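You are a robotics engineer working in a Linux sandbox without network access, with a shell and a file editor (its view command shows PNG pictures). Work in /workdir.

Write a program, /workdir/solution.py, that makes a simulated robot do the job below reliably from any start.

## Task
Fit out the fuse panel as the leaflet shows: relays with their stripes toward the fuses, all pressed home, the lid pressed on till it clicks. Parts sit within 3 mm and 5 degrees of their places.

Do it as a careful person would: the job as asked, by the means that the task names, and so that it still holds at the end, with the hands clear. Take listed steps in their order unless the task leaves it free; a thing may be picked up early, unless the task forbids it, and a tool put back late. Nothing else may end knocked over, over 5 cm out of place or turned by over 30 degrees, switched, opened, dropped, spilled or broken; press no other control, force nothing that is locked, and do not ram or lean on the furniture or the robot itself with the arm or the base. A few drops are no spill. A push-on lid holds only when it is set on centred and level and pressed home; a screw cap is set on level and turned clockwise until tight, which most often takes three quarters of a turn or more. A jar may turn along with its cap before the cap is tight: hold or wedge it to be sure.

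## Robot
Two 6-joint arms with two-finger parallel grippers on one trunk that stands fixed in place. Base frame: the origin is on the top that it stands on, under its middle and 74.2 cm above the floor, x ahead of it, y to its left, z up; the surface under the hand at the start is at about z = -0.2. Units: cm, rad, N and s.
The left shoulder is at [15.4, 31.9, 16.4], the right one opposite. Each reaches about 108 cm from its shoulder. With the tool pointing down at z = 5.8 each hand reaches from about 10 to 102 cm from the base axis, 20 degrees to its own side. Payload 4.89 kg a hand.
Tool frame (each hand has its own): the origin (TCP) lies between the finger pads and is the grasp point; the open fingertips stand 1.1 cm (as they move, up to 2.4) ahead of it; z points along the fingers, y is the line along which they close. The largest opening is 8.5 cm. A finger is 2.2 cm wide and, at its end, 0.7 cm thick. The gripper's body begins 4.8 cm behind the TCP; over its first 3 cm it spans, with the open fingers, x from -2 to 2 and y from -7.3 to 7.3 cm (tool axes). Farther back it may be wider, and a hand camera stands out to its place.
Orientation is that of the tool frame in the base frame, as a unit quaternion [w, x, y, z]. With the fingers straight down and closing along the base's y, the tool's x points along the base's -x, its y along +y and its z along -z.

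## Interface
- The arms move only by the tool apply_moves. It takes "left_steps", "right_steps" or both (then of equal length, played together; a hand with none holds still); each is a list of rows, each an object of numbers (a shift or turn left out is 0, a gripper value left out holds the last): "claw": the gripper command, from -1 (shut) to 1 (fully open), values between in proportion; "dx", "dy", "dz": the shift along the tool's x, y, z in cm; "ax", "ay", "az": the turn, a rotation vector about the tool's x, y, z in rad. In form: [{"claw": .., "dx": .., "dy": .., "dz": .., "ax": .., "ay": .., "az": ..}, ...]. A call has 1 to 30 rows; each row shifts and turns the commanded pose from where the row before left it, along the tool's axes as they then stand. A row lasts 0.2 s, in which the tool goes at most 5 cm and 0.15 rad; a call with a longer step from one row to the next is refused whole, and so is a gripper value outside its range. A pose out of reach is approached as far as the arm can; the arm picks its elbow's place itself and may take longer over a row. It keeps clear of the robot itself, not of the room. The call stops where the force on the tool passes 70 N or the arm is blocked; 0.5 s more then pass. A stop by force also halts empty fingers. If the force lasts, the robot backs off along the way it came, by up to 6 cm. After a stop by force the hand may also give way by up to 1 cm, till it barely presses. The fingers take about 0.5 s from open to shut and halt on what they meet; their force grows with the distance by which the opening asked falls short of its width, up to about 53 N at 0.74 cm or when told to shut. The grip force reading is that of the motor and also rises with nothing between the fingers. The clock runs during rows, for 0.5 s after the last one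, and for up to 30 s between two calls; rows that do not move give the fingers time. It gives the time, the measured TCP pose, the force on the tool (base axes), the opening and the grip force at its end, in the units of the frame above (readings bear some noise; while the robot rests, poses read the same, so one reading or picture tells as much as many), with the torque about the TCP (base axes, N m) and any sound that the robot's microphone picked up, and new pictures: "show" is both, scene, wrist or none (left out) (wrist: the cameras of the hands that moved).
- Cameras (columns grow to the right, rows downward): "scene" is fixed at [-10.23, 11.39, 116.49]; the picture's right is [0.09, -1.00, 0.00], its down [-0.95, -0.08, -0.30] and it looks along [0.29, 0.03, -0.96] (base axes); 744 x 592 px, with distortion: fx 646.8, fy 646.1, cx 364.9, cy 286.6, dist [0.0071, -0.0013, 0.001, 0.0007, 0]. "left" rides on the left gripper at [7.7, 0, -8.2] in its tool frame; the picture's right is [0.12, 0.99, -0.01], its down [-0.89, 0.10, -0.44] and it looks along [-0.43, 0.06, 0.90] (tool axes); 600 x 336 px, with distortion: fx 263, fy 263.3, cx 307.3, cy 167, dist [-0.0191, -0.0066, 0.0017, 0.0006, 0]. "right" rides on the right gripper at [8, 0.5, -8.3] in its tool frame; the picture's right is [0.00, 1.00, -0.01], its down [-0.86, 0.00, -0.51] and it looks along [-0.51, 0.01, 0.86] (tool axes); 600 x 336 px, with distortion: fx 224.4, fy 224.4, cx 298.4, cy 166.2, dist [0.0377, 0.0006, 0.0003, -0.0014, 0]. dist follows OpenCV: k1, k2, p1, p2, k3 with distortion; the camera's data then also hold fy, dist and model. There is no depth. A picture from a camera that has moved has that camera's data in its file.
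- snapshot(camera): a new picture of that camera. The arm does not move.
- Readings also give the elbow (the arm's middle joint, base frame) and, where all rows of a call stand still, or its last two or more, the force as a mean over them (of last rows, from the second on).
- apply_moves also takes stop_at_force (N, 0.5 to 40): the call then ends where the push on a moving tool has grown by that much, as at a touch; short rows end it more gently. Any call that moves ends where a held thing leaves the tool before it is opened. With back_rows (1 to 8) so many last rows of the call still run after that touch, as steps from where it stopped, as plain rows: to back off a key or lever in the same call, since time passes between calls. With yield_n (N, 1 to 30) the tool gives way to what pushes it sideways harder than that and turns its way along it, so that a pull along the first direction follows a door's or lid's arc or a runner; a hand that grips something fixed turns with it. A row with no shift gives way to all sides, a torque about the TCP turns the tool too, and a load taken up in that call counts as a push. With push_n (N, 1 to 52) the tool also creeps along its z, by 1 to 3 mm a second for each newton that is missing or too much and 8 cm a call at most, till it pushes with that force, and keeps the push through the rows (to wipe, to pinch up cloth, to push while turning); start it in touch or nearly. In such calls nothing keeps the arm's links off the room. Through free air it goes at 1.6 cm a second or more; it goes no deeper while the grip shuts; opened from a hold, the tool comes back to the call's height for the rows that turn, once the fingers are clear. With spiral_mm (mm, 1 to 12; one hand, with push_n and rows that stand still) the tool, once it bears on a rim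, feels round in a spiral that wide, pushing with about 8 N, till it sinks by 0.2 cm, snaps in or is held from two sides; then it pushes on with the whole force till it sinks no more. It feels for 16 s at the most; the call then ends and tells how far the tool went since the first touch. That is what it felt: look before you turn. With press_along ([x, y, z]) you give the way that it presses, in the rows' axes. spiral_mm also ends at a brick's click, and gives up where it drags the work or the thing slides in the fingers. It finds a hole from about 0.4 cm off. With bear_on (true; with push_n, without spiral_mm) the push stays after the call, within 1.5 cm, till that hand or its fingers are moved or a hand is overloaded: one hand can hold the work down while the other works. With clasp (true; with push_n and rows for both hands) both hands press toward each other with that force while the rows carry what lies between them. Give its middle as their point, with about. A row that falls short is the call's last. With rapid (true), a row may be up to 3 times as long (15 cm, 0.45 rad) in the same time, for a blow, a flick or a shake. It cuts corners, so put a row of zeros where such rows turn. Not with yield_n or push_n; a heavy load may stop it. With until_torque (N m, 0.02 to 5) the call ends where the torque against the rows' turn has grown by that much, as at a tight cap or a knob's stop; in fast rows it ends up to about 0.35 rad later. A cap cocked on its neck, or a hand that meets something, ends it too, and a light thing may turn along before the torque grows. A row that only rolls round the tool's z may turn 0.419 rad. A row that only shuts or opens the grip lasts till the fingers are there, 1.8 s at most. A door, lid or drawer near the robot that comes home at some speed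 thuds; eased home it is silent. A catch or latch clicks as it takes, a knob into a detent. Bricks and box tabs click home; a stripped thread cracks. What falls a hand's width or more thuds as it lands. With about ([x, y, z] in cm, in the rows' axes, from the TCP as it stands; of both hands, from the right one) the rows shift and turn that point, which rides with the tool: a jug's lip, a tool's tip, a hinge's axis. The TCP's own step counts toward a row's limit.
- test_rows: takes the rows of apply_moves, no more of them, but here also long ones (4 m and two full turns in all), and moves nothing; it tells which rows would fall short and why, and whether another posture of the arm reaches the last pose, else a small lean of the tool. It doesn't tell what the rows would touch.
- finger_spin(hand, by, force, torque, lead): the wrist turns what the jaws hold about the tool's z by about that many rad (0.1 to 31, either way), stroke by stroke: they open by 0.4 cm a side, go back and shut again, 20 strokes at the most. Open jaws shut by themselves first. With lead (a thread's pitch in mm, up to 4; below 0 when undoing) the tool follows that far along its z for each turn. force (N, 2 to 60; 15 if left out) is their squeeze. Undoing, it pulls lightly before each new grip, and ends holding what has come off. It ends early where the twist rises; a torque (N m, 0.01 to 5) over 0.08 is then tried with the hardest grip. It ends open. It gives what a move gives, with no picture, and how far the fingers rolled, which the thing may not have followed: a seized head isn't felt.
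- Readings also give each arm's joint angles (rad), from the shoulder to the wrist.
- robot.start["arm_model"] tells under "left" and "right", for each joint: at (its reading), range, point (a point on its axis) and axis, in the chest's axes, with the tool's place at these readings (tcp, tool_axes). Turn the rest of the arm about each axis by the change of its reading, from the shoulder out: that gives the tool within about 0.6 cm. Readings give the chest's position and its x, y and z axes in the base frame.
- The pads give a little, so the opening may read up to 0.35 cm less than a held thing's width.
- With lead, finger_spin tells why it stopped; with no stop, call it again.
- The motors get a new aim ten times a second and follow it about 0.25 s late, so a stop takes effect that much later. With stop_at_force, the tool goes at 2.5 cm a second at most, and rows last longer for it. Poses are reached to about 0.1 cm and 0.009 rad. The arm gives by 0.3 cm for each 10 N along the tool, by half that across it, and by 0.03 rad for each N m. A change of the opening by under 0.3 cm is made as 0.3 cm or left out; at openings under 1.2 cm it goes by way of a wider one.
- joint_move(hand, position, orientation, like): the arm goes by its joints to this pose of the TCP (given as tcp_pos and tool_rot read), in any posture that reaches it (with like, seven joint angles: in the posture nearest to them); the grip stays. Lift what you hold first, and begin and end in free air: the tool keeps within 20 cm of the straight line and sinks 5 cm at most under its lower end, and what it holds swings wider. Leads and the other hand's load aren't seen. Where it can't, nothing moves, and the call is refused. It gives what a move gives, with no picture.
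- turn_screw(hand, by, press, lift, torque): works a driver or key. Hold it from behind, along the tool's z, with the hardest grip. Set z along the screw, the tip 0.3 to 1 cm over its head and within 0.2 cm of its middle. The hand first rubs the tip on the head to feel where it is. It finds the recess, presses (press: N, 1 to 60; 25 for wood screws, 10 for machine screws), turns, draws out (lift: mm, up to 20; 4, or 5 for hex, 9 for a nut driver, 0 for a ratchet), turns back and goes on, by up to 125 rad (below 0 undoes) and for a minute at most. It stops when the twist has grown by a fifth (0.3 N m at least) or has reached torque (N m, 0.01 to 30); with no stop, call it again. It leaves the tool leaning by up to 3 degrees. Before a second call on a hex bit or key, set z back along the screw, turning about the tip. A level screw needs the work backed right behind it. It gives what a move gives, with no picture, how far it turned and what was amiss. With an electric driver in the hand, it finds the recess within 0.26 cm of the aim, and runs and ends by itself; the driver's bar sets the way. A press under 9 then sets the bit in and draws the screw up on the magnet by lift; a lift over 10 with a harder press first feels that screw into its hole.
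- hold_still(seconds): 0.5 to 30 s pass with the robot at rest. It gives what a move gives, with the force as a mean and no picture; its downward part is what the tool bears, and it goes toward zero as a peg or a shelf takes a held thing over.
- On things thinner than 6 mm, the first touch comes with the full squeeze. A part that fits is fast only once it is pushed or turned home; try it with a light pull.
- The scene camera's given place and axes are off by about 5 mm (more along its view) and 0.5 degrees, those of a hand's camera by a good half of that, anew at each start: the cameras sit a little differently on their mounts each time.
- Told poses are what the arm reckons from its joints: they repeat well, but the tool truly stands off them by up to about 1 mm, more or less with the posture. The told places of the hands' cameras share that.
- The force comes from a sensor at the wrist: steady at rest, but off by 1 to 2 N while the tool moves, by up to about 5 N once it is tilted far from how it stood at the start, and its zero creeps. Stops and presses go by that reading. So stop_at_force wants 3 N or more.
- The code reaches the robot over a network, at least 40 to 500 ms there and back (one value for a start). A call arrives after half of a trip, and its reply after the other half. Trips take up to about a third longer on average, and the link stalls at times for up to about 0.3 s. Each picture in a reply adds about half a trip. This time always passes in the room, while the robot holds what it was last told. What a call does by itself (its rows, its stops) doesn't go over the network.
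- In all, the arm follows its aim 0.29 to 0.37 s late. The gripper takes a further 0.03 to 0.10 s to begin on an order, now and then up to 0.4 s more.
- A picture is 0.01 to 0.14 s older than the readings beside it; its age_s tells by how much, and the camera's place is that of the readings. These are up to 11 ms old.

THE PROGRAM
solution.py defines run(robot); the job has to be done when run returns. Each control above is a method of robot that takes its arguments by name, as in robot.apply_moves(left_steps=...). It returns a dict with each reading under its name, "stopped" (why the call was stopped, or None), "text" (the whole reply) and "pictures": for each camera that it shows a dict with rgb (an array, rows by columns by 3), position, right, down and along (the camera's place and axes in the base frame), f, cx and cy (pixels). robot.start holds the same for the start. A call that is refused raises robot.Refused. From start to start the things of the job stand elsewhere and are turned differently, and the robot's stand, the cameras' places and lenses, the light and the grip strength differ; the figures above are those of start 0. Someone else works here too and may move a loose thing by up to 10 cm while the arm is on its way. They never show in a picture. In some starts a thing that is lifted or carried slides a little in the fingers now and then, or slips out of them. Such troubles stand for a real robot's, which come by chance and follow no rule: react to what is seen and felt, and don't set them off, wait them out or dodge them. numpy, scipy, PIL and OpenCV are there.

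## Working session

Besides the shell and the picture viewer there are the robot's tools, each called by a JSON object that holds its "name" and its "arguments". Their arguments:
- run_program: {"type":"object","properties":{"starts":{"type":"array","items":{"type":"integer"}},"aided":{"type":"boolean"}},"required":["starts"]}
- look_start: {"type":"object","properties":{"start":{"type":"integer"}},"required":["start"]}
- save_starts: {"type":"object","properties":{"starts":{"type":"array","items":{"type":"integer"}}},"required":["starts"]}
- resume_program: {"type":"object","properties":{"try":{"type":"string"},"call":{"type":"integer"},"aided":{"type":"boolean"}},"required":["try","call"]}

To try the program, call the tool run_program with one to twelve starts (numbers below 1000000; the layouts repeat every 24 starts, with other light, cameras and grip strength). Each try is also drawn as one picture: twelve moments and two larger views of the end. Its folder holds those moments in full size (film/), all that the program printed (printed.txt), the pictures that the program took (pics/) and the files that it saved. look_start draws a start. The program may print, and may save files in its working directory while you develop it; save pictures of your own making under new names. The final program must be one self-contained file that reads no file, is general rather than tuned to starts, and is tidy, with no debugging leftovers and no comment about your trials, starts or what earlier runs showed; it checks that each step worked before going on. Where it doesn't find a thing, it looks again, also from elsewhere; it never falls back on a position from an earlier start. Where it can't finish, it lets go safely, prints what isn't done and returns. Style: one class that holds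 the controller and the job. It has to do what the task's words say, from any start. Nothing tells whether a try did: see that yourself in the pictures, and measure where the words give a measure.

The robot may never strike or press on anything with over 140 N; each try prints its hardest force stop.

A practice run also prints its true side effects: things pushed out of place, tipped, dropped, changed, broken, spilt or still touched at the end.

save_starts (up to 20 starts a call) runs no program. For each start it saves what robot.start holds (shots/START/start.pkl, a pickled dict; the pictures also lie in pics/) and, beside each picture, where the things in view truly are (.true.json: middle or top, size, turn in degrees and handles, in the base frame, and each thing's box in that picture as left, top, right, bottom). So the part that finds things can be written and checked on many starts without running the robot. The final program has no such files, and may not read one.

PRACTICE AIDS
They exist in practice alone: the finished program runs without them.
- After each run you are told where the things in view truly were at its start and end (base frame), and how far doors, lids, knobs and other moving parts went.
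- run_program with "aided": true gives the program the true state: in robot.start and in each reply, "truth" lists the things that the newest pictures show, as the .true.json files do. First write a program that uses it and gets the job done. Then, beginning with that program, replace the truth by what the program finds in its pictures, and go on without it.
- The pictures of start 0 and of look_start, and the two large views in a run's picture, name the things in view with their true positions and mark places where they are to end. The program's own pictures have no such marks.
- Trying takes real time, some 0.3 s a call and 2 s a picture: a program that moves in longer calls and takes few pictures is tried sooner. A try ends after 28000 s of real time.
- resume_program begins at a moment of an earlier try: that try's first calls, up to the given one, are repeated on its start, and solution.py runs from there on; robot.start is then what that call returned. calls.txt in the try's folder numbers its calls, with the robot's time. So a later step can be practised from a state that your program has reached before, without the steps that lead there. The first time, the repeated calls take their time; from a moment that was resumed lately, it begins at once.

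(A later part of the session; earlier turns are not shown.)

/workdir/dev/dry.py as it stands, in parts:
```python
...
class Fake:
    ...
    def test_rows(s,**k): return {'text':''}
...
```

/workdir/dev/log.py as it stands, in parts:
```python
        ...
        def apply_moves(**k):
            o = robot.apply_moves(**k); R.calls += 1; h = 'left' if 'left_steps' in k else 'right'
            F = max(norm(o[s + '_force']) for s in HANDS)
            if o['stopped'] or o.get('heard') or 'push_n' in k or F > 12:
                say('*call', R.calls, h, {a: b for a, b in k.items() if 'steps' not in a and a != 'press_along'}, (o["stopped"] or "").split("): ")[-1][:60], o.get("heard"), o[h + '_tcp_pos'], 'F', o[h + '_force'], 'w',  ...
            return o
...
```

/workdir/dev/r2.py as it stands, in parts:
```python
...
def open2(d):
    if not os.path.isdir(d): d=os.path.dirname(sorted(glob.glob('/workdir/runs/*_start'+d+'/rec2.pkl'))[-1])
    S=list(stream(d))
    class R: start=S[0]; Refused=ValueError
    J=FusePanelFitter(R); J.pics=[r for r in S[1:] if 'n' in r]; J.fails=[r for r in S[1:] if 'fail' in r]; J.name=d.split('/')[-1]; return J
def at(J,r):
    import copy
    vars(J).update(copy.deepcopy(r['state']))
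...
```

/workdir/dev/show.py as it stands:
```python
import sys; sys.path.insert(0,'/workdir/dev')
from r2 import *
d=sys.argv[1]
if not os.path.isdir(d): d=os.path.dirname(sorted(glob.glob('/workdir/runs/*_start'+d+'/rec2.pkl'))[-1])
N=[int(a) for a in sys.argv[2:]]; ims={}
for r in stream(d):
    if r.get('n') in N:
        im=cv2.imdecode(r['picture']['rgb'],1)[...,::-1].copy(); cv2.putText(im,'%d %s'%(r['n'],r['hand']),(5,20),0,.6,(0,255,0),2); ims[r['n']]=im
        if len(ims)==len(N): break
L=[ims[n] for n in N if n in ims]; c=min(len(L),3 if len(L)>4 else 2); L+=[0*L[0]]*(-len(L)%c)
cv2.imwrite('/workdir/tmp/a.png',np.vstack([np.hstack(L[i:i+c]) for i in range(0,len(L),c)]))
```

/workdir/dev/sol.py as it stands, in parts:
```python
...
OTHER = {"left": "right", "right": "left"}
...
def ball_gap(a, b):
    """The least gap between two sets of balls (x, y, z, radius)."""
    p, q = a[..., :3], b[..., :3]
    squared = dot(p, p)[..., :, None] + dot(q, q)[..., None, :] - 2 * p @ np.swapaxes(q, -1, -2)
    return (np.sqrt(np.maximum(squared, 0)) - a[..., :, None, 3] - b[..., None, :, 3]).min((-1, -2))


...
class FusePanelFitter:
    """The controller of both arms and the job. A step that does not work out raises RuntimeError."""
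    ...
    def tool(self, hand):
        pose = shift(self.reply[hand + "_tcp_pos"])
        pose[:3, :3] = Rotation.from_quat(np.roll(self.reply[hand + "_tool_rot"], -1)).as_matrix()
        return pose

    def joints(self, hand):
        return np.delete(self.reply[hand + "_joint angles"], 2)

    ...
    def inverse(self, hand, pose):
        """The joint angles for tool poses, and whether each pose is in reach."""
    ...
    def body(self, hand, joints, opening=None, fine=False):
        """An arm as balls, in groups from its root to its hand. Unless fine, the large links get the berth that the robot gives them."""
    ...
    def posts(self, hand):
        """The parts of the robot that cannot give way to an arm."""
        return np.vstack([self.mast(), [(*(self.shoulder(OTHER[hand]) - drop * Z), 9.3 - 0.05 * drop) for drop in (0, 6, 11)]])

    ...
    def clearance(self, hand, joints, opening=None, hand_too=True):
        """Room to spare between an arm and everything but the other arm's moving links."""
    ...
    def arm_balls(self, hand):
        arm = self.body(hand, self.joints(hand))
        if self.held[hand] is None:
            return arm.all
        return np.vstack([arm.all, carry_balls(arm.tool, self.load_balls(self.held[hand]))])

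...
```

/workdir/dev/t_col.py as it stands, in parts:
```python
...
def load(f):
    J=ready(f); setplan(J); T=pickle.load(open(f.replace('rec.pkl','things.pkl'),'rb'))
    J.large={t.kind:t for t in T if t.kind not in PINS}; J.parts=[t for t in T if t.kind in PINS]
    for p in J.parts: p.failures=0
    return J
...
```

{"name": "run_program", "arguments": {"starts": [64,88,69,71]}}

```text
start 64: the program ran to its end; ended at 1972 s after 855 calls; force stops 2, the hardest at 90 N; side effects: none; picture: runs/023_start64/film.png
truly, at the start (base frame, cm): blade fuse middle [35.6, 14.2, 0.3], turned 175.0 degrees; blade fuse middle [37.3, 34.4, 0.3], turned -33.0 degrees; blade fuse middle [19.0, 22.0, 0.3], turned -59.0 degrees; blade fuse middle [41.7, 39.9, 0.3], turned -149.0 degrees; blade fuse middle [5.1, 24.8, 0.3], turned -40.0 degrees; blade fuse middle [9.5, 18.3, 0.3], turned -41.0 degrees; blade fuse middle [32.3, 25.2, 0.3], turned 36.0 degrees; blade fuse middle [32.4, 6.4, 0.3], turned -131.0 degrees; blade fuse middle [46.6, 33.6, 0.3], turned 46.0 degrees; cube relay middle [21.2, -9.6, 1.2], turned -121.0 degrees; cube relay middle [27.1, -14.9, 1.2], turned 89.0 degrees; cube relay middle [31.1, -0.9, 1.2], turned 120.0 degrees; cube relay middle [15.2, -8.7, 1.2], turned -164.0 degrees; panel lid middle [30.1, -33.8, 3.1], turned -83.0 degrees; fuse panel leaflet middle [54.9, 0.0, 14.1], turned -102.0 degrees; fuse holder middle [26.1, 33.2, 0.8], turned -101.0 degrees
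truly, at the end (base frame, cm): blade fuse middle [18.2, 2.0, 4.2], turned -101.0 degrees; blade fuse middle [15.1, 6.3, 4.2], turned 79.0 degrees; blade fuse middle [19.6, 9.1, 4.2], turned 79.0 degrees; blade fuse middle [16.5, 13.5, 4.2], turned 79.0 degrees; blade fuse middle [13.7, -0.8, 4.2], turned -101.0 degrees; blade fuse middle [17.5, -1.6, 4.1], turned -101.0 degrees; blade fuse middle [15.8, 9.8, 4.2], turned 79.0 degrees; blade fuse middle [18.9, 5.6, 4.2], turned 79.0 degrees; blade fuse middle [14.4, 2.7, 4.2], turned -101.0 degrees; blade fuse middle [20.3, 12.7, 4.1], turned 79.0 degrees; cube relay middle [22.5, 1.1, 4.4], turned -100.0 degrees; cube relay middle [24.6, 11.9, 4.4], turned -101.0 degrees; cube relay middle [23.9, 8.3, 4.4], turned -101.0 degrees; cube relay middle [23.2, 4.7, 4.5], turned -101.0 degrees; cube relay middle [21.8, -2.4, 4.5], turned -101.0 degrees; panel lid middle [19.3, 5.5, 5.7], turned -101.0 degrees
fit_seat[(0, 0)]: no camera can be brought to look there
fit_seat[(0, 0)]: the jaws did not close on the relay
fit_seat[(0, 0)]: no camera can be brought to look there
The panel is fitted out and its lid is on.
sim 1972 real 1777 pics 168

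start 88: the program ran to its end; ended at 1622 s after 692 calls; force stops 0; side effects: none; picture: runs/023_start88/film.png
truly, at the start (base frame, cm): blade fuse middle [35.6, 14.2, 0.3], turned 175.0 degrees; blade fuse middle [37.3, 34.4, 0.3], turned -33.0 degrees; blade fuse middle [19.0, 22.0, 0.3], turned -59.0 degrees; blade fuse middle [41.7, 39.9, 0.3], turned -149.0 degrees; blade fuse middle [5.1, 24.8, 0.3], turned -40.0 degrees; blade fuse middle [9.5, 18.3, 0.3], turned -41.0 degrees; blade fuse middle [32.3, 25.2, 0.3], turned 36.0 degrees; blade fuse middle [32.4, 6.4, 0.3], turned -131.0 degrees; blade fuse middle [46.6, 33.6, 0.3], turned 46.0 degrees; cube relay middle [21.2, -9.6, 1.2], turned -121.0 degrees; cube relay middle [27.1, -14.9, 1.2], turned 89.0 degrees; cube relay middle [31.1, -0.9, 1.2], turned 120.0 degrees; cube relay middle [15.2, -8.7, 1.2], turned -164.0 degrees; panel lid middle [30.1, -33.8, 3.1], turned -83.0 degrees; fuse panel leaflet middle [54.9, 0.0, 14.1], turned -102.0 degrees; fuse holder middle [26.1, 33.2, 0.8], turned -101.0 degrees
truly, at the end (base frame, cm): blade fuse middle [18.2, 2.0, 4.1], turned 79.0 degrees; blade fuse middle [15.1, 6.3, 4.2], turned 79.0 degrees; blade fuse middle [16.5, 13.4, 4.2], turned -101.0 degrees; blade fuse middle [19.6, 9.2, 4.3], turned -101.0 degrees; blade fuse middle [13.7, -0.9, 4.2], turned -101.0 degrees; blade fuse middle [15.8, 9.9, 4.2], turned 79.0 degrees; blade fuse middle [17.5, -1.6, 4.2], turned 79.0 degrees; blade fuse middle [18.9, 5.6, 4.2], turned 79.0 degrees; blade fuse middle [14.4, 2.7, 4.1], turned -101.0 degrees; blade fuse middle [20.3, 12.8, 4.2], turned 79.0 degrees; cube relay middle [22.5, 1.2, 4.5], turned -101.0 degrees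; cube relay middle [24.6, 11.8, 4.5], turned -101.0 degrees; cube relay middle [23.9, 8.3, 4.5], turned -101.0 degrees; cube relay middle [21.8, -2.4, 4.4], turned -101.0 degrees; cube relay middle [23.2, 4.8, 4.5], turned -101.0 degrees; panel lid middle [19.3, 5.5, 5.7], turned -101.0 degrees
fit_seat[(0, 0)]: no camera can be brought to look there
fit_seat[(0, 0)]: no camera can be brought to look there
fit_seat[(0, 1)]: the relay slipped out of the fingers
fit_seat[(0, 2)]: the jaws did not close on the relay
The panel is fitted out and its lid is on.
sim 1622 real 1528 pics 171

start 69: the program ran to its end; ended at 1810 s after 737 calls; force stops 0; side effects: none; picture: runs/023_start69/film.png
truly, at the start (base frame, cm): blade fuse middle [17.1, 14.6, 0.2], turned 165.0 degrees; blade fuse middle [39.0, 38.1, 0.2], turned 122.0 degrees; blade fuse middle [48.1, 19.9, 0.2], turned 23.0 degrees; blade fuse middle [17.4, 32.0, 0.2], turned -85.0 degrees; blade fuse middle [12.8, 21.6, 0.2], turned 157.0 degrees; blade fuse middle [26.3, 49.7, 0.2], turned -71.0 degrees; blade fuse middle [41.4, 32.2, 0.2], turned -21.0 degrees; blade fuse middle [32.6, 47.7, 0.2], turned -99.0 degrees; blade fuse middle [41.2, 5.5, 0.2], turned -138.0 degrees; blade fuse middle [40.1, 12.6, 0.2], turned 77.0 degrees; cube relay middle [18.2, -9.6, 1.1], turned -117.0 degrees; cube relay middle [17.2, 4.1, 1.1], turned -149.0 degrees; cube relay middle [9.4, -4.7, 1.1], turned 11.0 degrees; panel lid middle [47.9, -28.3, 3.0], turned 0.0 degrees; fuse panel leaflet middle [63.2, 4.7, 12.7], turned -88.0 degrees
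truly, at the end (base frame, cm): blade fuse middle [22.6, 5.4, 3.9], turned 92.0 degrees; blade fuse middle [26.4, 2.0, 4.1], turned 92.0 degrees; blade fuse middle [22.4, 12.4, 4.0], turned 92.0 degrees; blade fuse middle [22.8, -1.7, 3.9], turned 92.0 degrees; blade fuse middle [26.2, 9.0, 4.0], turned 92.0 degrees; blade fuse middle [22.5, 8.9, 3.9], turned -88.0 degrees; blade fuse middle [26.5, -1.5, 4.0], turned 92.0 degrees; blade fuse middle [26.3, 5.5, 3.9], turned 92.0 degrees; blade fuse middle [22.7, 1.9, 3.9], turned 92.0 degrees; blade fuse middle [26.1, 12.5, 3.9], turned 92.0 degrees; cube relay middle [30.3, 12.6, 4.2], turned -88.0 degrees; cube relay middle [30.6, 2.1, 4.3], turned -89.0 degrees; cube relay middle [30.4, 9.2, 4.3], turned -88.0 degrees; cube relay middle [30.7, -1.4, 4.3], turned -89.0 degrees; cube relay middle [30.5, 5.6, 4.3], turned -89.0 degrees; panel lid middle [26.6, 5.5, 5.4], turned 92.0 degrees
fit_seat[(0, 1)]: the fingers met something on the way down
fit_seat[(0, 1)]: no camera can be brought to look there
fit_seat[(0, 1)]: no camera can be brought to look there
fit_seat[(0, 1)]: the fingers met something on the way down
fit_seat[(0, 1)]: the left hand did not arrive: it fell short
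The panel is fitted out and its lid is on.
sim 1809 real 1609 pics 172

start 71: the program ran to its end; ended at 1426 s after 701 calls; force stops 0; side effects: none; picture: runs/023_start71/film.png
truly, at the start (base frame, cm): blade fuse middle [52.8, 32.5, 0.0], turned -131.0 degrees; blade fuse middle [33.5, 47.8, 0.0], turned 1.0 degrees; blade fuse middle [45.5, 9.3, 0.0], turned -159.0 degrees; blade fuse middle [14.1, 28.3, 0.0], turned 27.0 degrees; blade fuse middle [47.1, -4.2, 0.0], turned -135.0 degrees; blade fuse middle [41.5, 15.8, 0.0], turned 138.0 degrees; blade fuse middle [38.8, 39.9, 0.0], turned 82.0 degrees; blade fuse middle [9.9, 23.2, 0.0], turned 65.0 degrees; blade fuse middle [15.5, 17.1, 0.0], turned 169.0 degrees; blade fuse middle [21.3, 20.7, 0.0], turned -104.0 degrees; cube relay middle [15.7, -38.3, 0.9], turned 24.0 degrees; cube relay middle [45.0, -11.1, 0.9], turned -41.0 degrees; cube relay middle [4.9, -12.6, 0.9], turned 109.0 degrees; panel lid middle [38.2, -24.4, 2.8], turned -89.0 degrees; fuse panel leaflet middle [64.1, 1.1, 12.5], turned -92.0 degrees; fuse holder middle [33.7, 29.1, 0.5], turned -108.0 degrees
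truly, at the end (base frame, cm): blade fuse middle [28.6, 1.0, 3.8], turned -97.0 degrees; blade fuse middle [25.3, 5.0, 3.8], turned -97.0 degrees; blade fuse middle [26.1, 12.0, 3.8], turned -97.0 degrees; blade fuse middle [24.4, -2.1, 3.8], turned -97.0 degrees; blade fuse middle [29.4, 8.1, 3.8], turned -97.0 degrees; blade fuse middle [28.2, -2.5, 3.8], turned -97.0 degrees; blade fuse middle [25.7, 8.6, 3.7], turned 83.0 degrees; blade fuse middle [29.0, 4.6, 3.8], turned 83.0 degrees; blade fuse middle [24.8, 1.5, 3.8], turned 83.0 degrees; blade fuse middle [29.8, 11.6, 3.8], turned 83.0 degrees; cube relay middle [32.8, 0.6, 4.1], turned -97.0 degrees; cube relay middle [34.1, 11.2, 4.1], turned -97.0 degrees; cube relay middle [33.7, 7.6, 4.1], turned -98.0 degrees; cube relay middle [33.2, 4.1, 4.1], turned -97.0 degrees; cube relay middle [32.4, -2.9, 4.1], turned -97.0 degrees; panel lid middle [29.4, 4.5, 5.2], turned -97.0 degrees
fit_seat[(2, 4)]: the hands find no place to meet
The panel is fitted out and its lid is on.
sim 1426 real 1326 pics 160
```

```bash
cd /workdir && sed -n 5,50p runs/023_start64/log.txt | cut -c1-190; echo ------; awk '/fit_seat \(0, 1\)/{f=1} /fit_seat \(0, 2\)/{f=0} f' runs/023_start69/log.txt | cut -c1-190 | head -70
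```

```text
 110   90   note_parts pics[12, 13, 14, 15, 16, 17, 18, 19, 20, 21, 22, 23] [19.25  5.47  3.72] 99 -> [fuse[47.  33.2  0.3] q0.79 h-134, fuse[32.7 24.6  0.3] q0.86 h4, fuse[19.1 42.   0.3] q
 110   90 fit_seat (0, 0) call 53 pic 24
 159  142  note_parts pics[24, 25, 26] [ -2.71 -37.39   0.88] 22 -> [relay[ -1.7 -35.6   1.3] q0.73 L0.43]
 194  175  !! fit_seat no camera can be brought to look there call 72 pic 28
 194  175 fit_seat (0, 0) call 72 pic 28
 207  188  note_parts pics[28, 29] [ -1.68 -35.63   1.34] 8 -> [relay[ -1.8 -35.4   1.3] q0.64 L0.40]
 207  189  plan_grasp relay[ -1.8 -35.4   1.3] q0.64 L0.40 -> left c2.8 o4.5
 207  189  pick_up relay[ -1.8 -35.4   1.3] q0.64 L0.40 left c2.8 o4.5 call 77 pic 30
 225  201   !! pick_up the jaws did not close on the relay call 83 pic 31
 227  202 fit_seat (0, 0) call 84 pic 31
 238  213  !! fit_seat no camera can be brought to look there call 87 pic 32
 238  213 fit_seat (0, 0) call 87 pic 32
 244  218  note_parts pics[32, 33] [ -1.79 -35.42   1.34] 8 -> [relay[ -8.4 -33.7   1.2] q0.78 L0.33]
 252  225  note_parts pics[34, 35] [ -8.44 -33.65   1.22] 8 -> [relay[ -8.4 -33.6   1.2] q0.75 L0.39]
 252  226  plan_grasp relay[ -8.4 -33.6   1.2] q0.75 L0.39 -> right c1.3 o4.5
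 252  226  pick_up relay[ -8.4 -33.6   1.2] q0.75 L0.39 right c1.3 o4.5 call 95 pic 36
 271  239  hand_over right call 101 pic 37
 271  239   plan_meeting right -> c5.1 [37.  8. 15.]
 296  270   measure_grip right pics[37, 38] [0.62 0.   0.19] [-0.   -0.18  0.  ]
 296  270   plan_meeting right -> c-7.0 [38.  8. 14.]
 310  283   measure_grip left pics[39, 40] [-0. -0. -0.] [-0.  0.  0.]
 310  283  plug_in left (0, 0) call 116 pic 41
 321  295   measure_grip left pics[41] [ 0. -0. -0.] [-0.  0. -0.]
 329  311    *call 125 left {'push_n': 12, 'spiral_mm': 4} it sank and bears again, or is held from two sides; the comm None [24.68, 11.93, 8.15] F [-0.4, -0.8, 0.9] w 2.69 [[0.16, 0.12, -0.
 339  313    *call 126 left {}  None [24.69, 11.91, 8.14] F [-2.8, 1.8, 14.8] w 2.69 []
 341  315    *call 127 left {}  None [24.73, 11.91, 8.04] F [-3.8, 1.0, 23.1] w 2.69 []
 343  317    *call 128 left {}  snap [24.64, 11.94, 7.61] F [-2.3, 0.6, 19.7] w 2.69 []
 346  318   feel_in left [24.56 11.9   6.14] 1.12 -> True
 350  320 fit_seat (0, 1) call 131 pic 42
 361  329  note_parts pics[42, 43] [ 27.09 -15.4    1.22] 8 -> [relay[ 27.1 -15.4   1.2] q0.75 h-102]
 361  330  plan_grasp relay[ 27.1 -15.4   1.2] q0.75 h-102 -> right c0.5 o4.5
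 361  330  pick_up relay[ 27.1 -15.4   1.2] q0.75 h-102 right c0.5 o4.5 call 135 pic 44
 375  339  hand_over right call 141 pic 45
 375  339   plan_meeting right -> c3.8 [ 28. -16.  14.]
 389  354   measure_grip right pics[45, 46] [ 0. -0.  0.] [0. 0. 0.]
 389  354   plan_meeting right -> c-8.1 [ 28. -16.  14.]
 403  368   measure_grip left pics[47, 48] [0.05 0.   0.05] [-0. -0.  0.]
 403  368  plug_in left (0, 1) call 155 pic 49
 408  373   measure_grip left pics[49] [ 0. -0.  0.] [ 0. -0.  0.]
 413  386    *call 159 left {'push_n': 12, 'spiral_mm': 4} it sank and bears again, or is held from two sides; the comm None [23.99, 8.32, 7.86] F [-0.2, -0.6, 0.5] w 2.69 [[0.08, 0.11, -0.2
 423  388    *call 160 left {}  None [23.99, 8.31, 7.86] F [-1.4, 2.3, 14.0] w 2.69 []
 425  390    *call 161 left {}  None [24.0, 8.31, 7.75] F [-2.8, 1.9, 22.3] w 2.69 []
 427  391    *call 162 left {}  snap [23.94, 8.3, 7.33] F [-4.9, -0.3, 22.4] w 2.69 []
 430  393   feel_in left [23.88  8.31  6.14] 1.12 -> True
 434  396 fit_seat (0, 2) call 165 pic 50
 441  403  note_parts pics[50, 51] [31.42 -1.39  1.22] 8 -> [fuse[31.9  6.9  0.3] q0.80 h-134, relay[31.4 -1.4  1.2] q0.68 L0.10]
------
 201  173 fit_seat (0, 1) call 90 pic 32
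 219  189  note_parts pics[32, 33] [  4.   -29.72   1.1 ] 8 -> [relay[  4.1 -29.7   1.1] q0.79 h-102]
 219  192  plan_grasp relay[  4.1 -29.7   1.1] q0.79 h-102 -> left c8.8 o4.4
 219  192  pick_up relay[  4.1 -29.7   1.1] q0.79 h-102 left c8.8 o4.4 call 96 pic 34
 236  202   !! pick_up the fingers met something on the way down call 100 pic 35
 238  204 fit_seat (0, 1) call 101 pic 35
 238  204  !! fit_seat no camera can be brought to look there call 101 pic 35
 238  204 fit_seat (0, 1) call 101 pic 35
 238  205  !! fit_seat no camera can be brought to look there call 101 pic 35
 238  205 fit_seat (0, 1) call 101 pic 35
 255  222  note_parts pics[35, 36] [  4.07 -29.71   1.1 ] 8 -> [relay[  4.1 -29.7   1.1] q0.79 h-103]
 255  224  plan_grasp relay[  4.1 -29.7   1.1] q0.79 h-103 -> left c8.7 o4.4
 255  224  pick_up relay[  4.1 -29.7   1.1] q0.79 h-103 left c8.7 o4.4 call 106 pic 37
 274  237   !! pick_up the fingers met something on the way down call 111 pic 38
 573  512 fit_seat (0, 1) call 222 pic 63
 584  522  note_parts pics[63, 64] [  4.05 -29.74   1.1 ] 8 -> [relay[  4.  -29.8   1.1] q0.77 h-102]
 584  524  plan_grasp relay[  4.  -29.8   1.1] q0.77 h-102 -> left c8.8 o4.4
 584  524  shove_clear relay[  4.  -29.8   1.1] q0.77 h-102 call 226 pic 65
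 610  542   !! shove_clear the left hand did not arrive: it fell short call 233 pic 65
 610  542 fit_seat (0, 1) call 233 pic 65
 623  552  note_parts pics[65, 66] [  4.02 -29.75   1.1 ] 8 -> []
 638  564  note_parts pics[67, 68, 69] [  4.02 -29.75   0.8 ] 22 -> [relay[ -4.3 -28.6   1.1] q0.77 h-103]
 647  571  note_parts pics[70, 71] [ -4.29 -28.57   1.1 ] 8 -> [relay[ -4.2 -28.5   1.1] q0.75 h-102]
 647  572  plan_grasp relay[ -4.2 -28.5   1.1] q0.75 h-102 -> left c1.5 o4.4
 647  572  pick_up relay[ -4.2 -28.5   1.1] q0.75 h-102 left c1.5 o4.4 call 250 pic 72
 665  584  hand_over left call 257 pic 73
 665  584   plan_meeting left -> c4.2 [ 41. -12.  13.]
 688  612   measure_grip left pics[73, 74] [-0.14  0.    0.08] [0.   0.01 0.  ]
 688  612   plan_meeting left -> c-8.1 [ 41. -12.  13.]
 701  626   measure_grip right pics[75, 76] [-0. -0. -0.] [ 0.  0. -0.]
 701  626  plug_in right (0, 1) call 271 pic 77
 712  638   measure_grip right pics[77] [0.1  0.   0.16] [ 0.   -0.01  0.  ]
 719  649    *call 278 right {'push_n': 12, 'spiral_mm': 4} it sank and bears again, or is held from two sides; the comm None [30.4, 9.39, 8.0] F [0.7, -1.0, 0.6] w 2.57 [[0.08, 0.22, -0.35]
 727  653    *call 280 right {}  None [30.4, 9.38, 7.99] F [-2.0, -3.6, 21.5] w 2.57 []
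 728  654    *call 281 right {}  None [30.41, 9.37, 7.73] F [-1.8, -4.3, 25.5] w 2.57 []
 730  656    *call 282 right {}  snap [30.4, 9.35, 7.48] F [-2.1, -4.5, 26.8] w 2.57 []
 733  658   feel_in right [30.37  9.14  5.87] 1.09 -> True
 737  660 check_seats  call 285 pic 78
 744  665 fit_seat (1, 0) call 288 pic 79
 754  673  note_parts pics[79, 80] [40.64 12.54  0.21] 8 -> [fuse[40.6 12.5  0.2] q0.81 h-129, fuse[40.8  5.9  0.2] q0.86 h-130]
 754  673  plan_grasp fuse[40.6 12.5  0.2] q0.81 h-129 -> left c1.8 o4.5
 754  673  pick_up fuse[40.6 12.5  0.2] q0.81 h-129 left c1.8 o4.5 call 292 pic 81
 766  682  hand_over left call 297 pic 82
 766  682   plan_meeting left -> c3.5 [40. -4. 14.]
 781  699   measure_grip left pics[82, 83] [ 0.  0. -0.] [-0. -0.  0.]
 781  699   plan_meeting left -> c-8.3 [40. -4. 14.]
 794  713   measure_grip right pics[84, 85] [-0. -0. -0.] [ 0. -0.  0.]
 794  713  plug_in right (1, 0) call 311 pic 86
 804  722   measure_grip right pics[86] [0. 0. 0.] [0. 0. 0.]
 808  735    *call 317 right {'push_n': 12, 'spiral_mm': 4} it sank and bears again, or is held from two sides; the comm None [26.02, 12.61, 7.07] F [0.1, 0.3, 0.8] w 0.84 [[0.0, 0.03, -0.39
 820  738    *call 319 right {}  None [26.05, 12.6, 6.98] F [-2.4, -5.4, 21.0] w 0.84 []
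 821  740    *call 320 right {}  None [26.03, 12.59, 6.7] F [-2.9, -4.2, 22.8] w 0.84 []
 823  741    *call 321 right {}  snap [26.05, 12.58, 6.52] F [-3.4, -6.0, 29.6] w 0.84 []
 827  743   feel_in right [25.99 12.54  5.53] 1.18 -> True
 831  746 fit_seat (1, 1) call 324 pic 87
 840  753  note_parts pics[87, 88] [12.94 22.17  0.21] 8 -> [fuse[13.  22.1  0.2] q0.86 h148]
 840  754  plan_grasp fuse[13.  22.1  0.2] q0.86 h148 -> right c2.1 o4.5
 840  754  pick_up fuse[13.  22.1  0.2] q0.86 h148 right c2.1 o4.5 call 328 pic 89
 864  770  hand_over right call 336 pic 90
 864  770   plan_meeting right -> c3.1 [45. 16. 12.]
 875  784   measure_grip right pics[90, 91] [ 0. -0.  0.] [ 0.  0. -0.]
 875  784   plan_meeting right -> c-8.3 [45. 16. 12.]
 886  797   measure_grip left pics[92, 93] [ 0. -0.  0.] [ 0. -0.  0.]
 886  797  plug_in left (1, 1) call 347 pic 94
 896  806   measure_grip left pics[94] [-0.07 -0.   -0.01] [-0.    0.02  0.  ]
 901  818    *call 353 left {'push_n': 12, 'spiral_mm': 4} it sank and bears again, or is held from two sides; the comm None [26.2, 8.92, 7.19] F [-0.5, -0.4, 0.6] w 0.84 [[0.03, -0.08, -0.2
 912  821    *call 355 left {}  None [26.2, 8.93, 7.01] F [-4.2, 3.4, 20.7] w 0.84 []
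 913  823    *call 356 left {}  None [26.18, 8.95, 6.85] F [-3.4, 3.6, 27.4] w 0.84 []
 915  825    *call 357 left {}  snap [26.18, 8.96, 6.61] F [-3.4, 3.5, 27.8] w 0.84 []
 918  827   feel_in left [26.14  9.01  5.52] 1.18 -> True
```

```bash
cd /workdir && sed -n '98,102p;109,112p;229,234p' runs/023_start69/calls.txt | cut -c1-420; python3 dev/show.py 69 32 33 34 65 66 67
```

```text
98 232.1 s apply_moves
99 232.6 s snapshot
100 236.3 s apply_moves
101 238.4 s apply_moves
102 248.7 s apply_moves
109 270.2 s apply_moves
110 270.7 s snapshot
111 274.4 s apply_moves
112 276.5 s apply_moves
229 597.9 s apply_moves
230 599.4 s apply_moves
231 603.7 s apply_moves
232 608.7 s apply_moves
233 610.6 s apply_moves
234 613.3 s apply_moves
```

View /workdir/tmp/a.png

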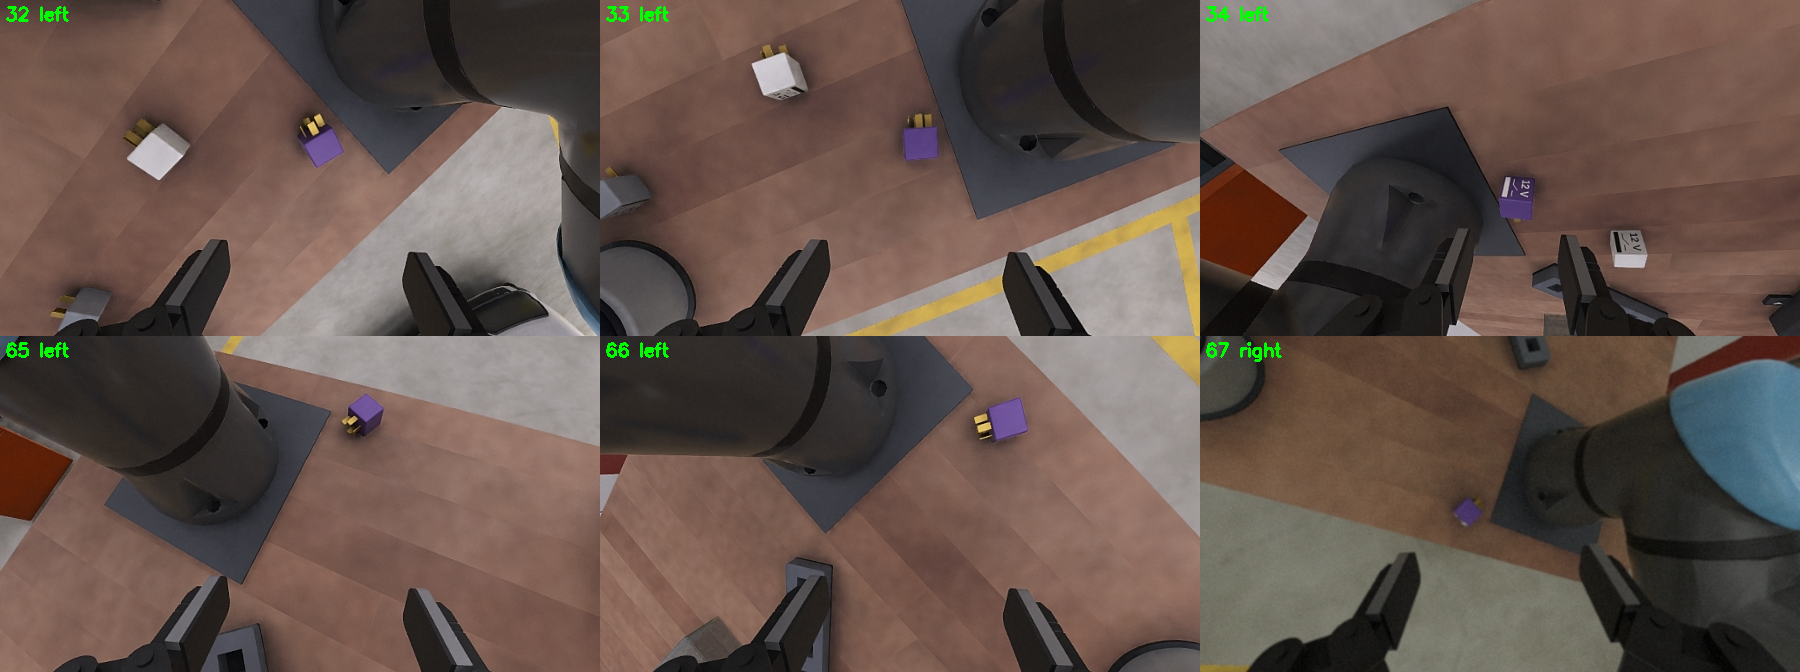

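```bash
cd /workdir && cat > dev/t_m3.py <<'EOF'
import sys; sys.path.insert(0,'/workdir/dev')
from r2 import *
import re
np.set_printoptions(precision=1,suppress=True,linewidth=200)
A=[];B=[]
for f in sorted(glob.glob('/workdir/runs/017_*/probe.pkl')):
    st,out=pickle.load(open(f,'rb'))
    class R: start=st
    J=FusePanelFitter(R)
    for o in out:
        if o['k']!=0: continue
        m=re.search(r'row (\d+)',o['text']); i=int(m.group(1)) if m and 'short' in o['text'] else -1
        q=J.inverse(o['h'],o['poses'][i])[0]; a=J.body(o['h'],q,o['w']); P=J.posts(o['h'])[-3:]
        g=ball_gap(a.all,P); r=J.body(OTHER[o['h']],o['other']).root
        if ball_gap(a.all,r[4:])>g+1: (A if i>0 else B).append(g)
print('refused at',np.sort(A)); print('passed',np.sort(B))
J=open2('69')
for r in J.fails:
    at(J,r)
    if 'met' in r['fail'] or 'short' in r['fail']:
        a=J.body('left',J.joints('left')); print(r['fail'],J.tool('left')[:3,3],J.aim['left'][:3,3],J.reply['left_force'],ball_gap(a.all,J.posts('left')),ball_gap(a.all,J.arm_balls('right')),J.clearance('left',J.joints('left'),hand_too=False))
        print([round(float(ball_gap(getattr(a,k),J.posts('left')[s])),1) for k in ('forearm','knuckle','wrist','hand') for s in (slice(0,-3),slice(-3,None))], J.reply.get('stopped'))
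EOF
python3 dev/t_m3.py
```

```text
refused at []
passed []
the fingers met something on the way down [  1.9 -28.6   4.3] [  2.4 -29.    2.8] [-1.0, -0.8, -0.3] 1.4792845668583379 0.9292845668583372 0.47928456685833787
[2.4, 13.9, 6.0, 15.2, 4.7, 5.4, 16.1, 1.5] None
the fingers met something on the way down [  1.8 -28.7   4.3] [  2.4 -29.    2.8] [-1.5, -0.7, -0.1] 1.464899219640568 0.9148992196405672 0.4648992196405679
[2.4, 13.9, 6.1, 15.2, 4.7, 5.4, 16.1, 1.5] None
the left hand did not arrive: it fell short [ -1.2 -26.2   7.1] [ -1.2 -26.2   7.1] [-1.5, 0.0, -1.4] -0.5019752198308827 -0.6756274043386237 -1.5019752198308827
[5.6, 20.7, 1.5, 20.9, -0.5, 8.7, 9.0, 6.0] None
```

```bash
cd /workdir && cat > solution.py <<'EOF'
def run(robot):
    print(robot.start['left_tcp_pos'], robot.start['left_gripper_width'], robot.start['right_joint angles'])
    print(robot.test_rows(left_steps=[{'dz': 0.5}] * 14)['text'][:400])
    r = robot.apply_moves(left_steps=[{'dz': 0.5}] * 14 + [{'dz': 0}], stop_at_force=6)
    print(r['text'][:900])
    raise SystemError('probe only')
EOF
```

```text
(no output)
```

{"name": "resume_program", "arguments": {"try": "023_start69", "call": 98}}

```text
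start 69: the program crashed; ended at 236 s after 2 calls; force stops 0; side effects: the hand isn't clear of fp relay1; picture: runs/024_start69/film.png
truly, at the start (base frame, cm): blade fuse middle [17.1, 14.6, 0.2], turned 165.0 degrees; blade fuse middle [39.0, 38.1, 0.2], turned 122.0 degrees; blade fuse middle [48.1, 19.9, 0.2], turned 23.0 degrees; blade fuse middle [17.4, 32.0, 0.2], turned -85.0 degrees; blade fuse middle [12.8, 21.6, 0.2], turned 157.0 degrees; blade fuse middle [26.3, 49.7, 0.2], turned -71.0 degrees; blade fuse middle [41.4, 32.2, 0.2], turned -21.0 degrees; blade fuse middle [32.6, 47.7, 0.2], turned -99.0 degrees; blade fuse middle [41.2, 5.5, 0.2], turned -138.0 degrees; blade fuse middle [40.1, 12.6, 0.2], turned 77.0 degrees; cube relay middle [18.2, -9.6, 1.1], turned -117.0 degrees; cube relay middle [17.2, 4.1, 1.1], turned -149.0 degrees; cube relay middle [9.4, -4.7, 1.1], turned 11.0 degrees; panel lid middle [47.9, -28.3, 3.0], turned 0.0 degrees; fuse panel leaflet middle [63.2, 4.7, 12.7], turned -88.0 degrees
truly, at the end (base frame, cm): blade fuse middle [17.1, 14.6, 0.2], turned 165.0 degrees; blade fuse middle [39.0, 38.1, 0.2], turned 122.0 degrees; blade fuse middle [48.1, 19.9, 0.2], turned 23.0 degrees; blade fuse middle [17.4, 32.0, 0.2], turned -85.0 degrees; blade fuse middle [12.8, 21.6, 0.2], turned 157.0 degrees; blade fuse middle [26.3, 49.7, 0.2], turned -71.0 degrees; blade fuse middle [41.4, 32.2, 0.2], turned -21.0 degrees; blade fuse middle [32.6, 47.7, 0.2], turned -99.0 degrees; blade fuse middle [41.2, 5.5, 0.2], turned -138.0 degrees; blade fuse middle [40.1, 12.6, 0.2], turned 77.0 degrees; cube relay middle [30.3, 12.6, 4.2], turned -88.0 degrees; cube relay middle [13.0, -21.5, 1.1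], turned -4.0 degrees; cube relay middle [4.6, -29.9, 1.1], turned -17.0 degrees; cube relay middle [17.2, 4.1, 1.1], turned -149.0 degrees; cube relay middle [9.4, -4.7, 1.1], turned 11.0 degrees; panel lid middle [47.9, -28.3, 3.0], turned 0.0 degrees
[0.09, -27.63, 9.24] 4.48 [2.002, -0.501, 0.0, 2.0, 1.499, 1.571, 1.581]
left hand would fall short: row 12, 13, 14 (row 12: the arm would meet the robot's body; short by 0.5 cm and 0.0 rad; no clear posture reaches the last pose from here)
time: 236.1
left_tcp_pos: [1.87, -28.66, 4.36]
left_tool_rot: [0.186, 0.146, 0.969, -0.075]
left_force: [-0.7, -0.4, -0.3]
left_wrist_torque: [0.03, -0.13, 0.06]
left_gripper_width: 4.48
left_finger_force: 0.1
left_joint angles: [1.555, 0.661, 0.0, 1.618, 2.499, 1.913, 1.216]
left_elbow: [5.7, 15.9, 49.99]
left hand out of reach, approached as far as the arm can: row 12 (row 12: the arm would meet the robot's body; short by 0.5 cm and 0.0 rad)
right_tcp_pos: [-18.14, -21.49, 32.27]
right_tool_rot: [0.0, -0.208, 0.978, 0.0]
right_force: [0.9, -0.2, 0.4]
right_wrist_torque: [0.02, 0.15, 0.0]
right_gripper_width: 4.24
right_finger_force: 0.0
right_joint angles: [2.002, -0.501, 0.0, 2.0, 1.499, 1.571, 1.581]
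right_elbow: [13.9, -60.78, 53.71]
left joints allow a turn about the tool's z of: [2.094, 0.0]
chest position: [0.01, 0.01, 16.4]
chest axes: [[1.0, 0.0, 0.0], [0.0, 1.0, 0.0], [0.0, 0.
Traceback (most recent call last):
  File "solution.py", line 6, in run
    raise SystemError('probe only')
SystemError: probe only
```

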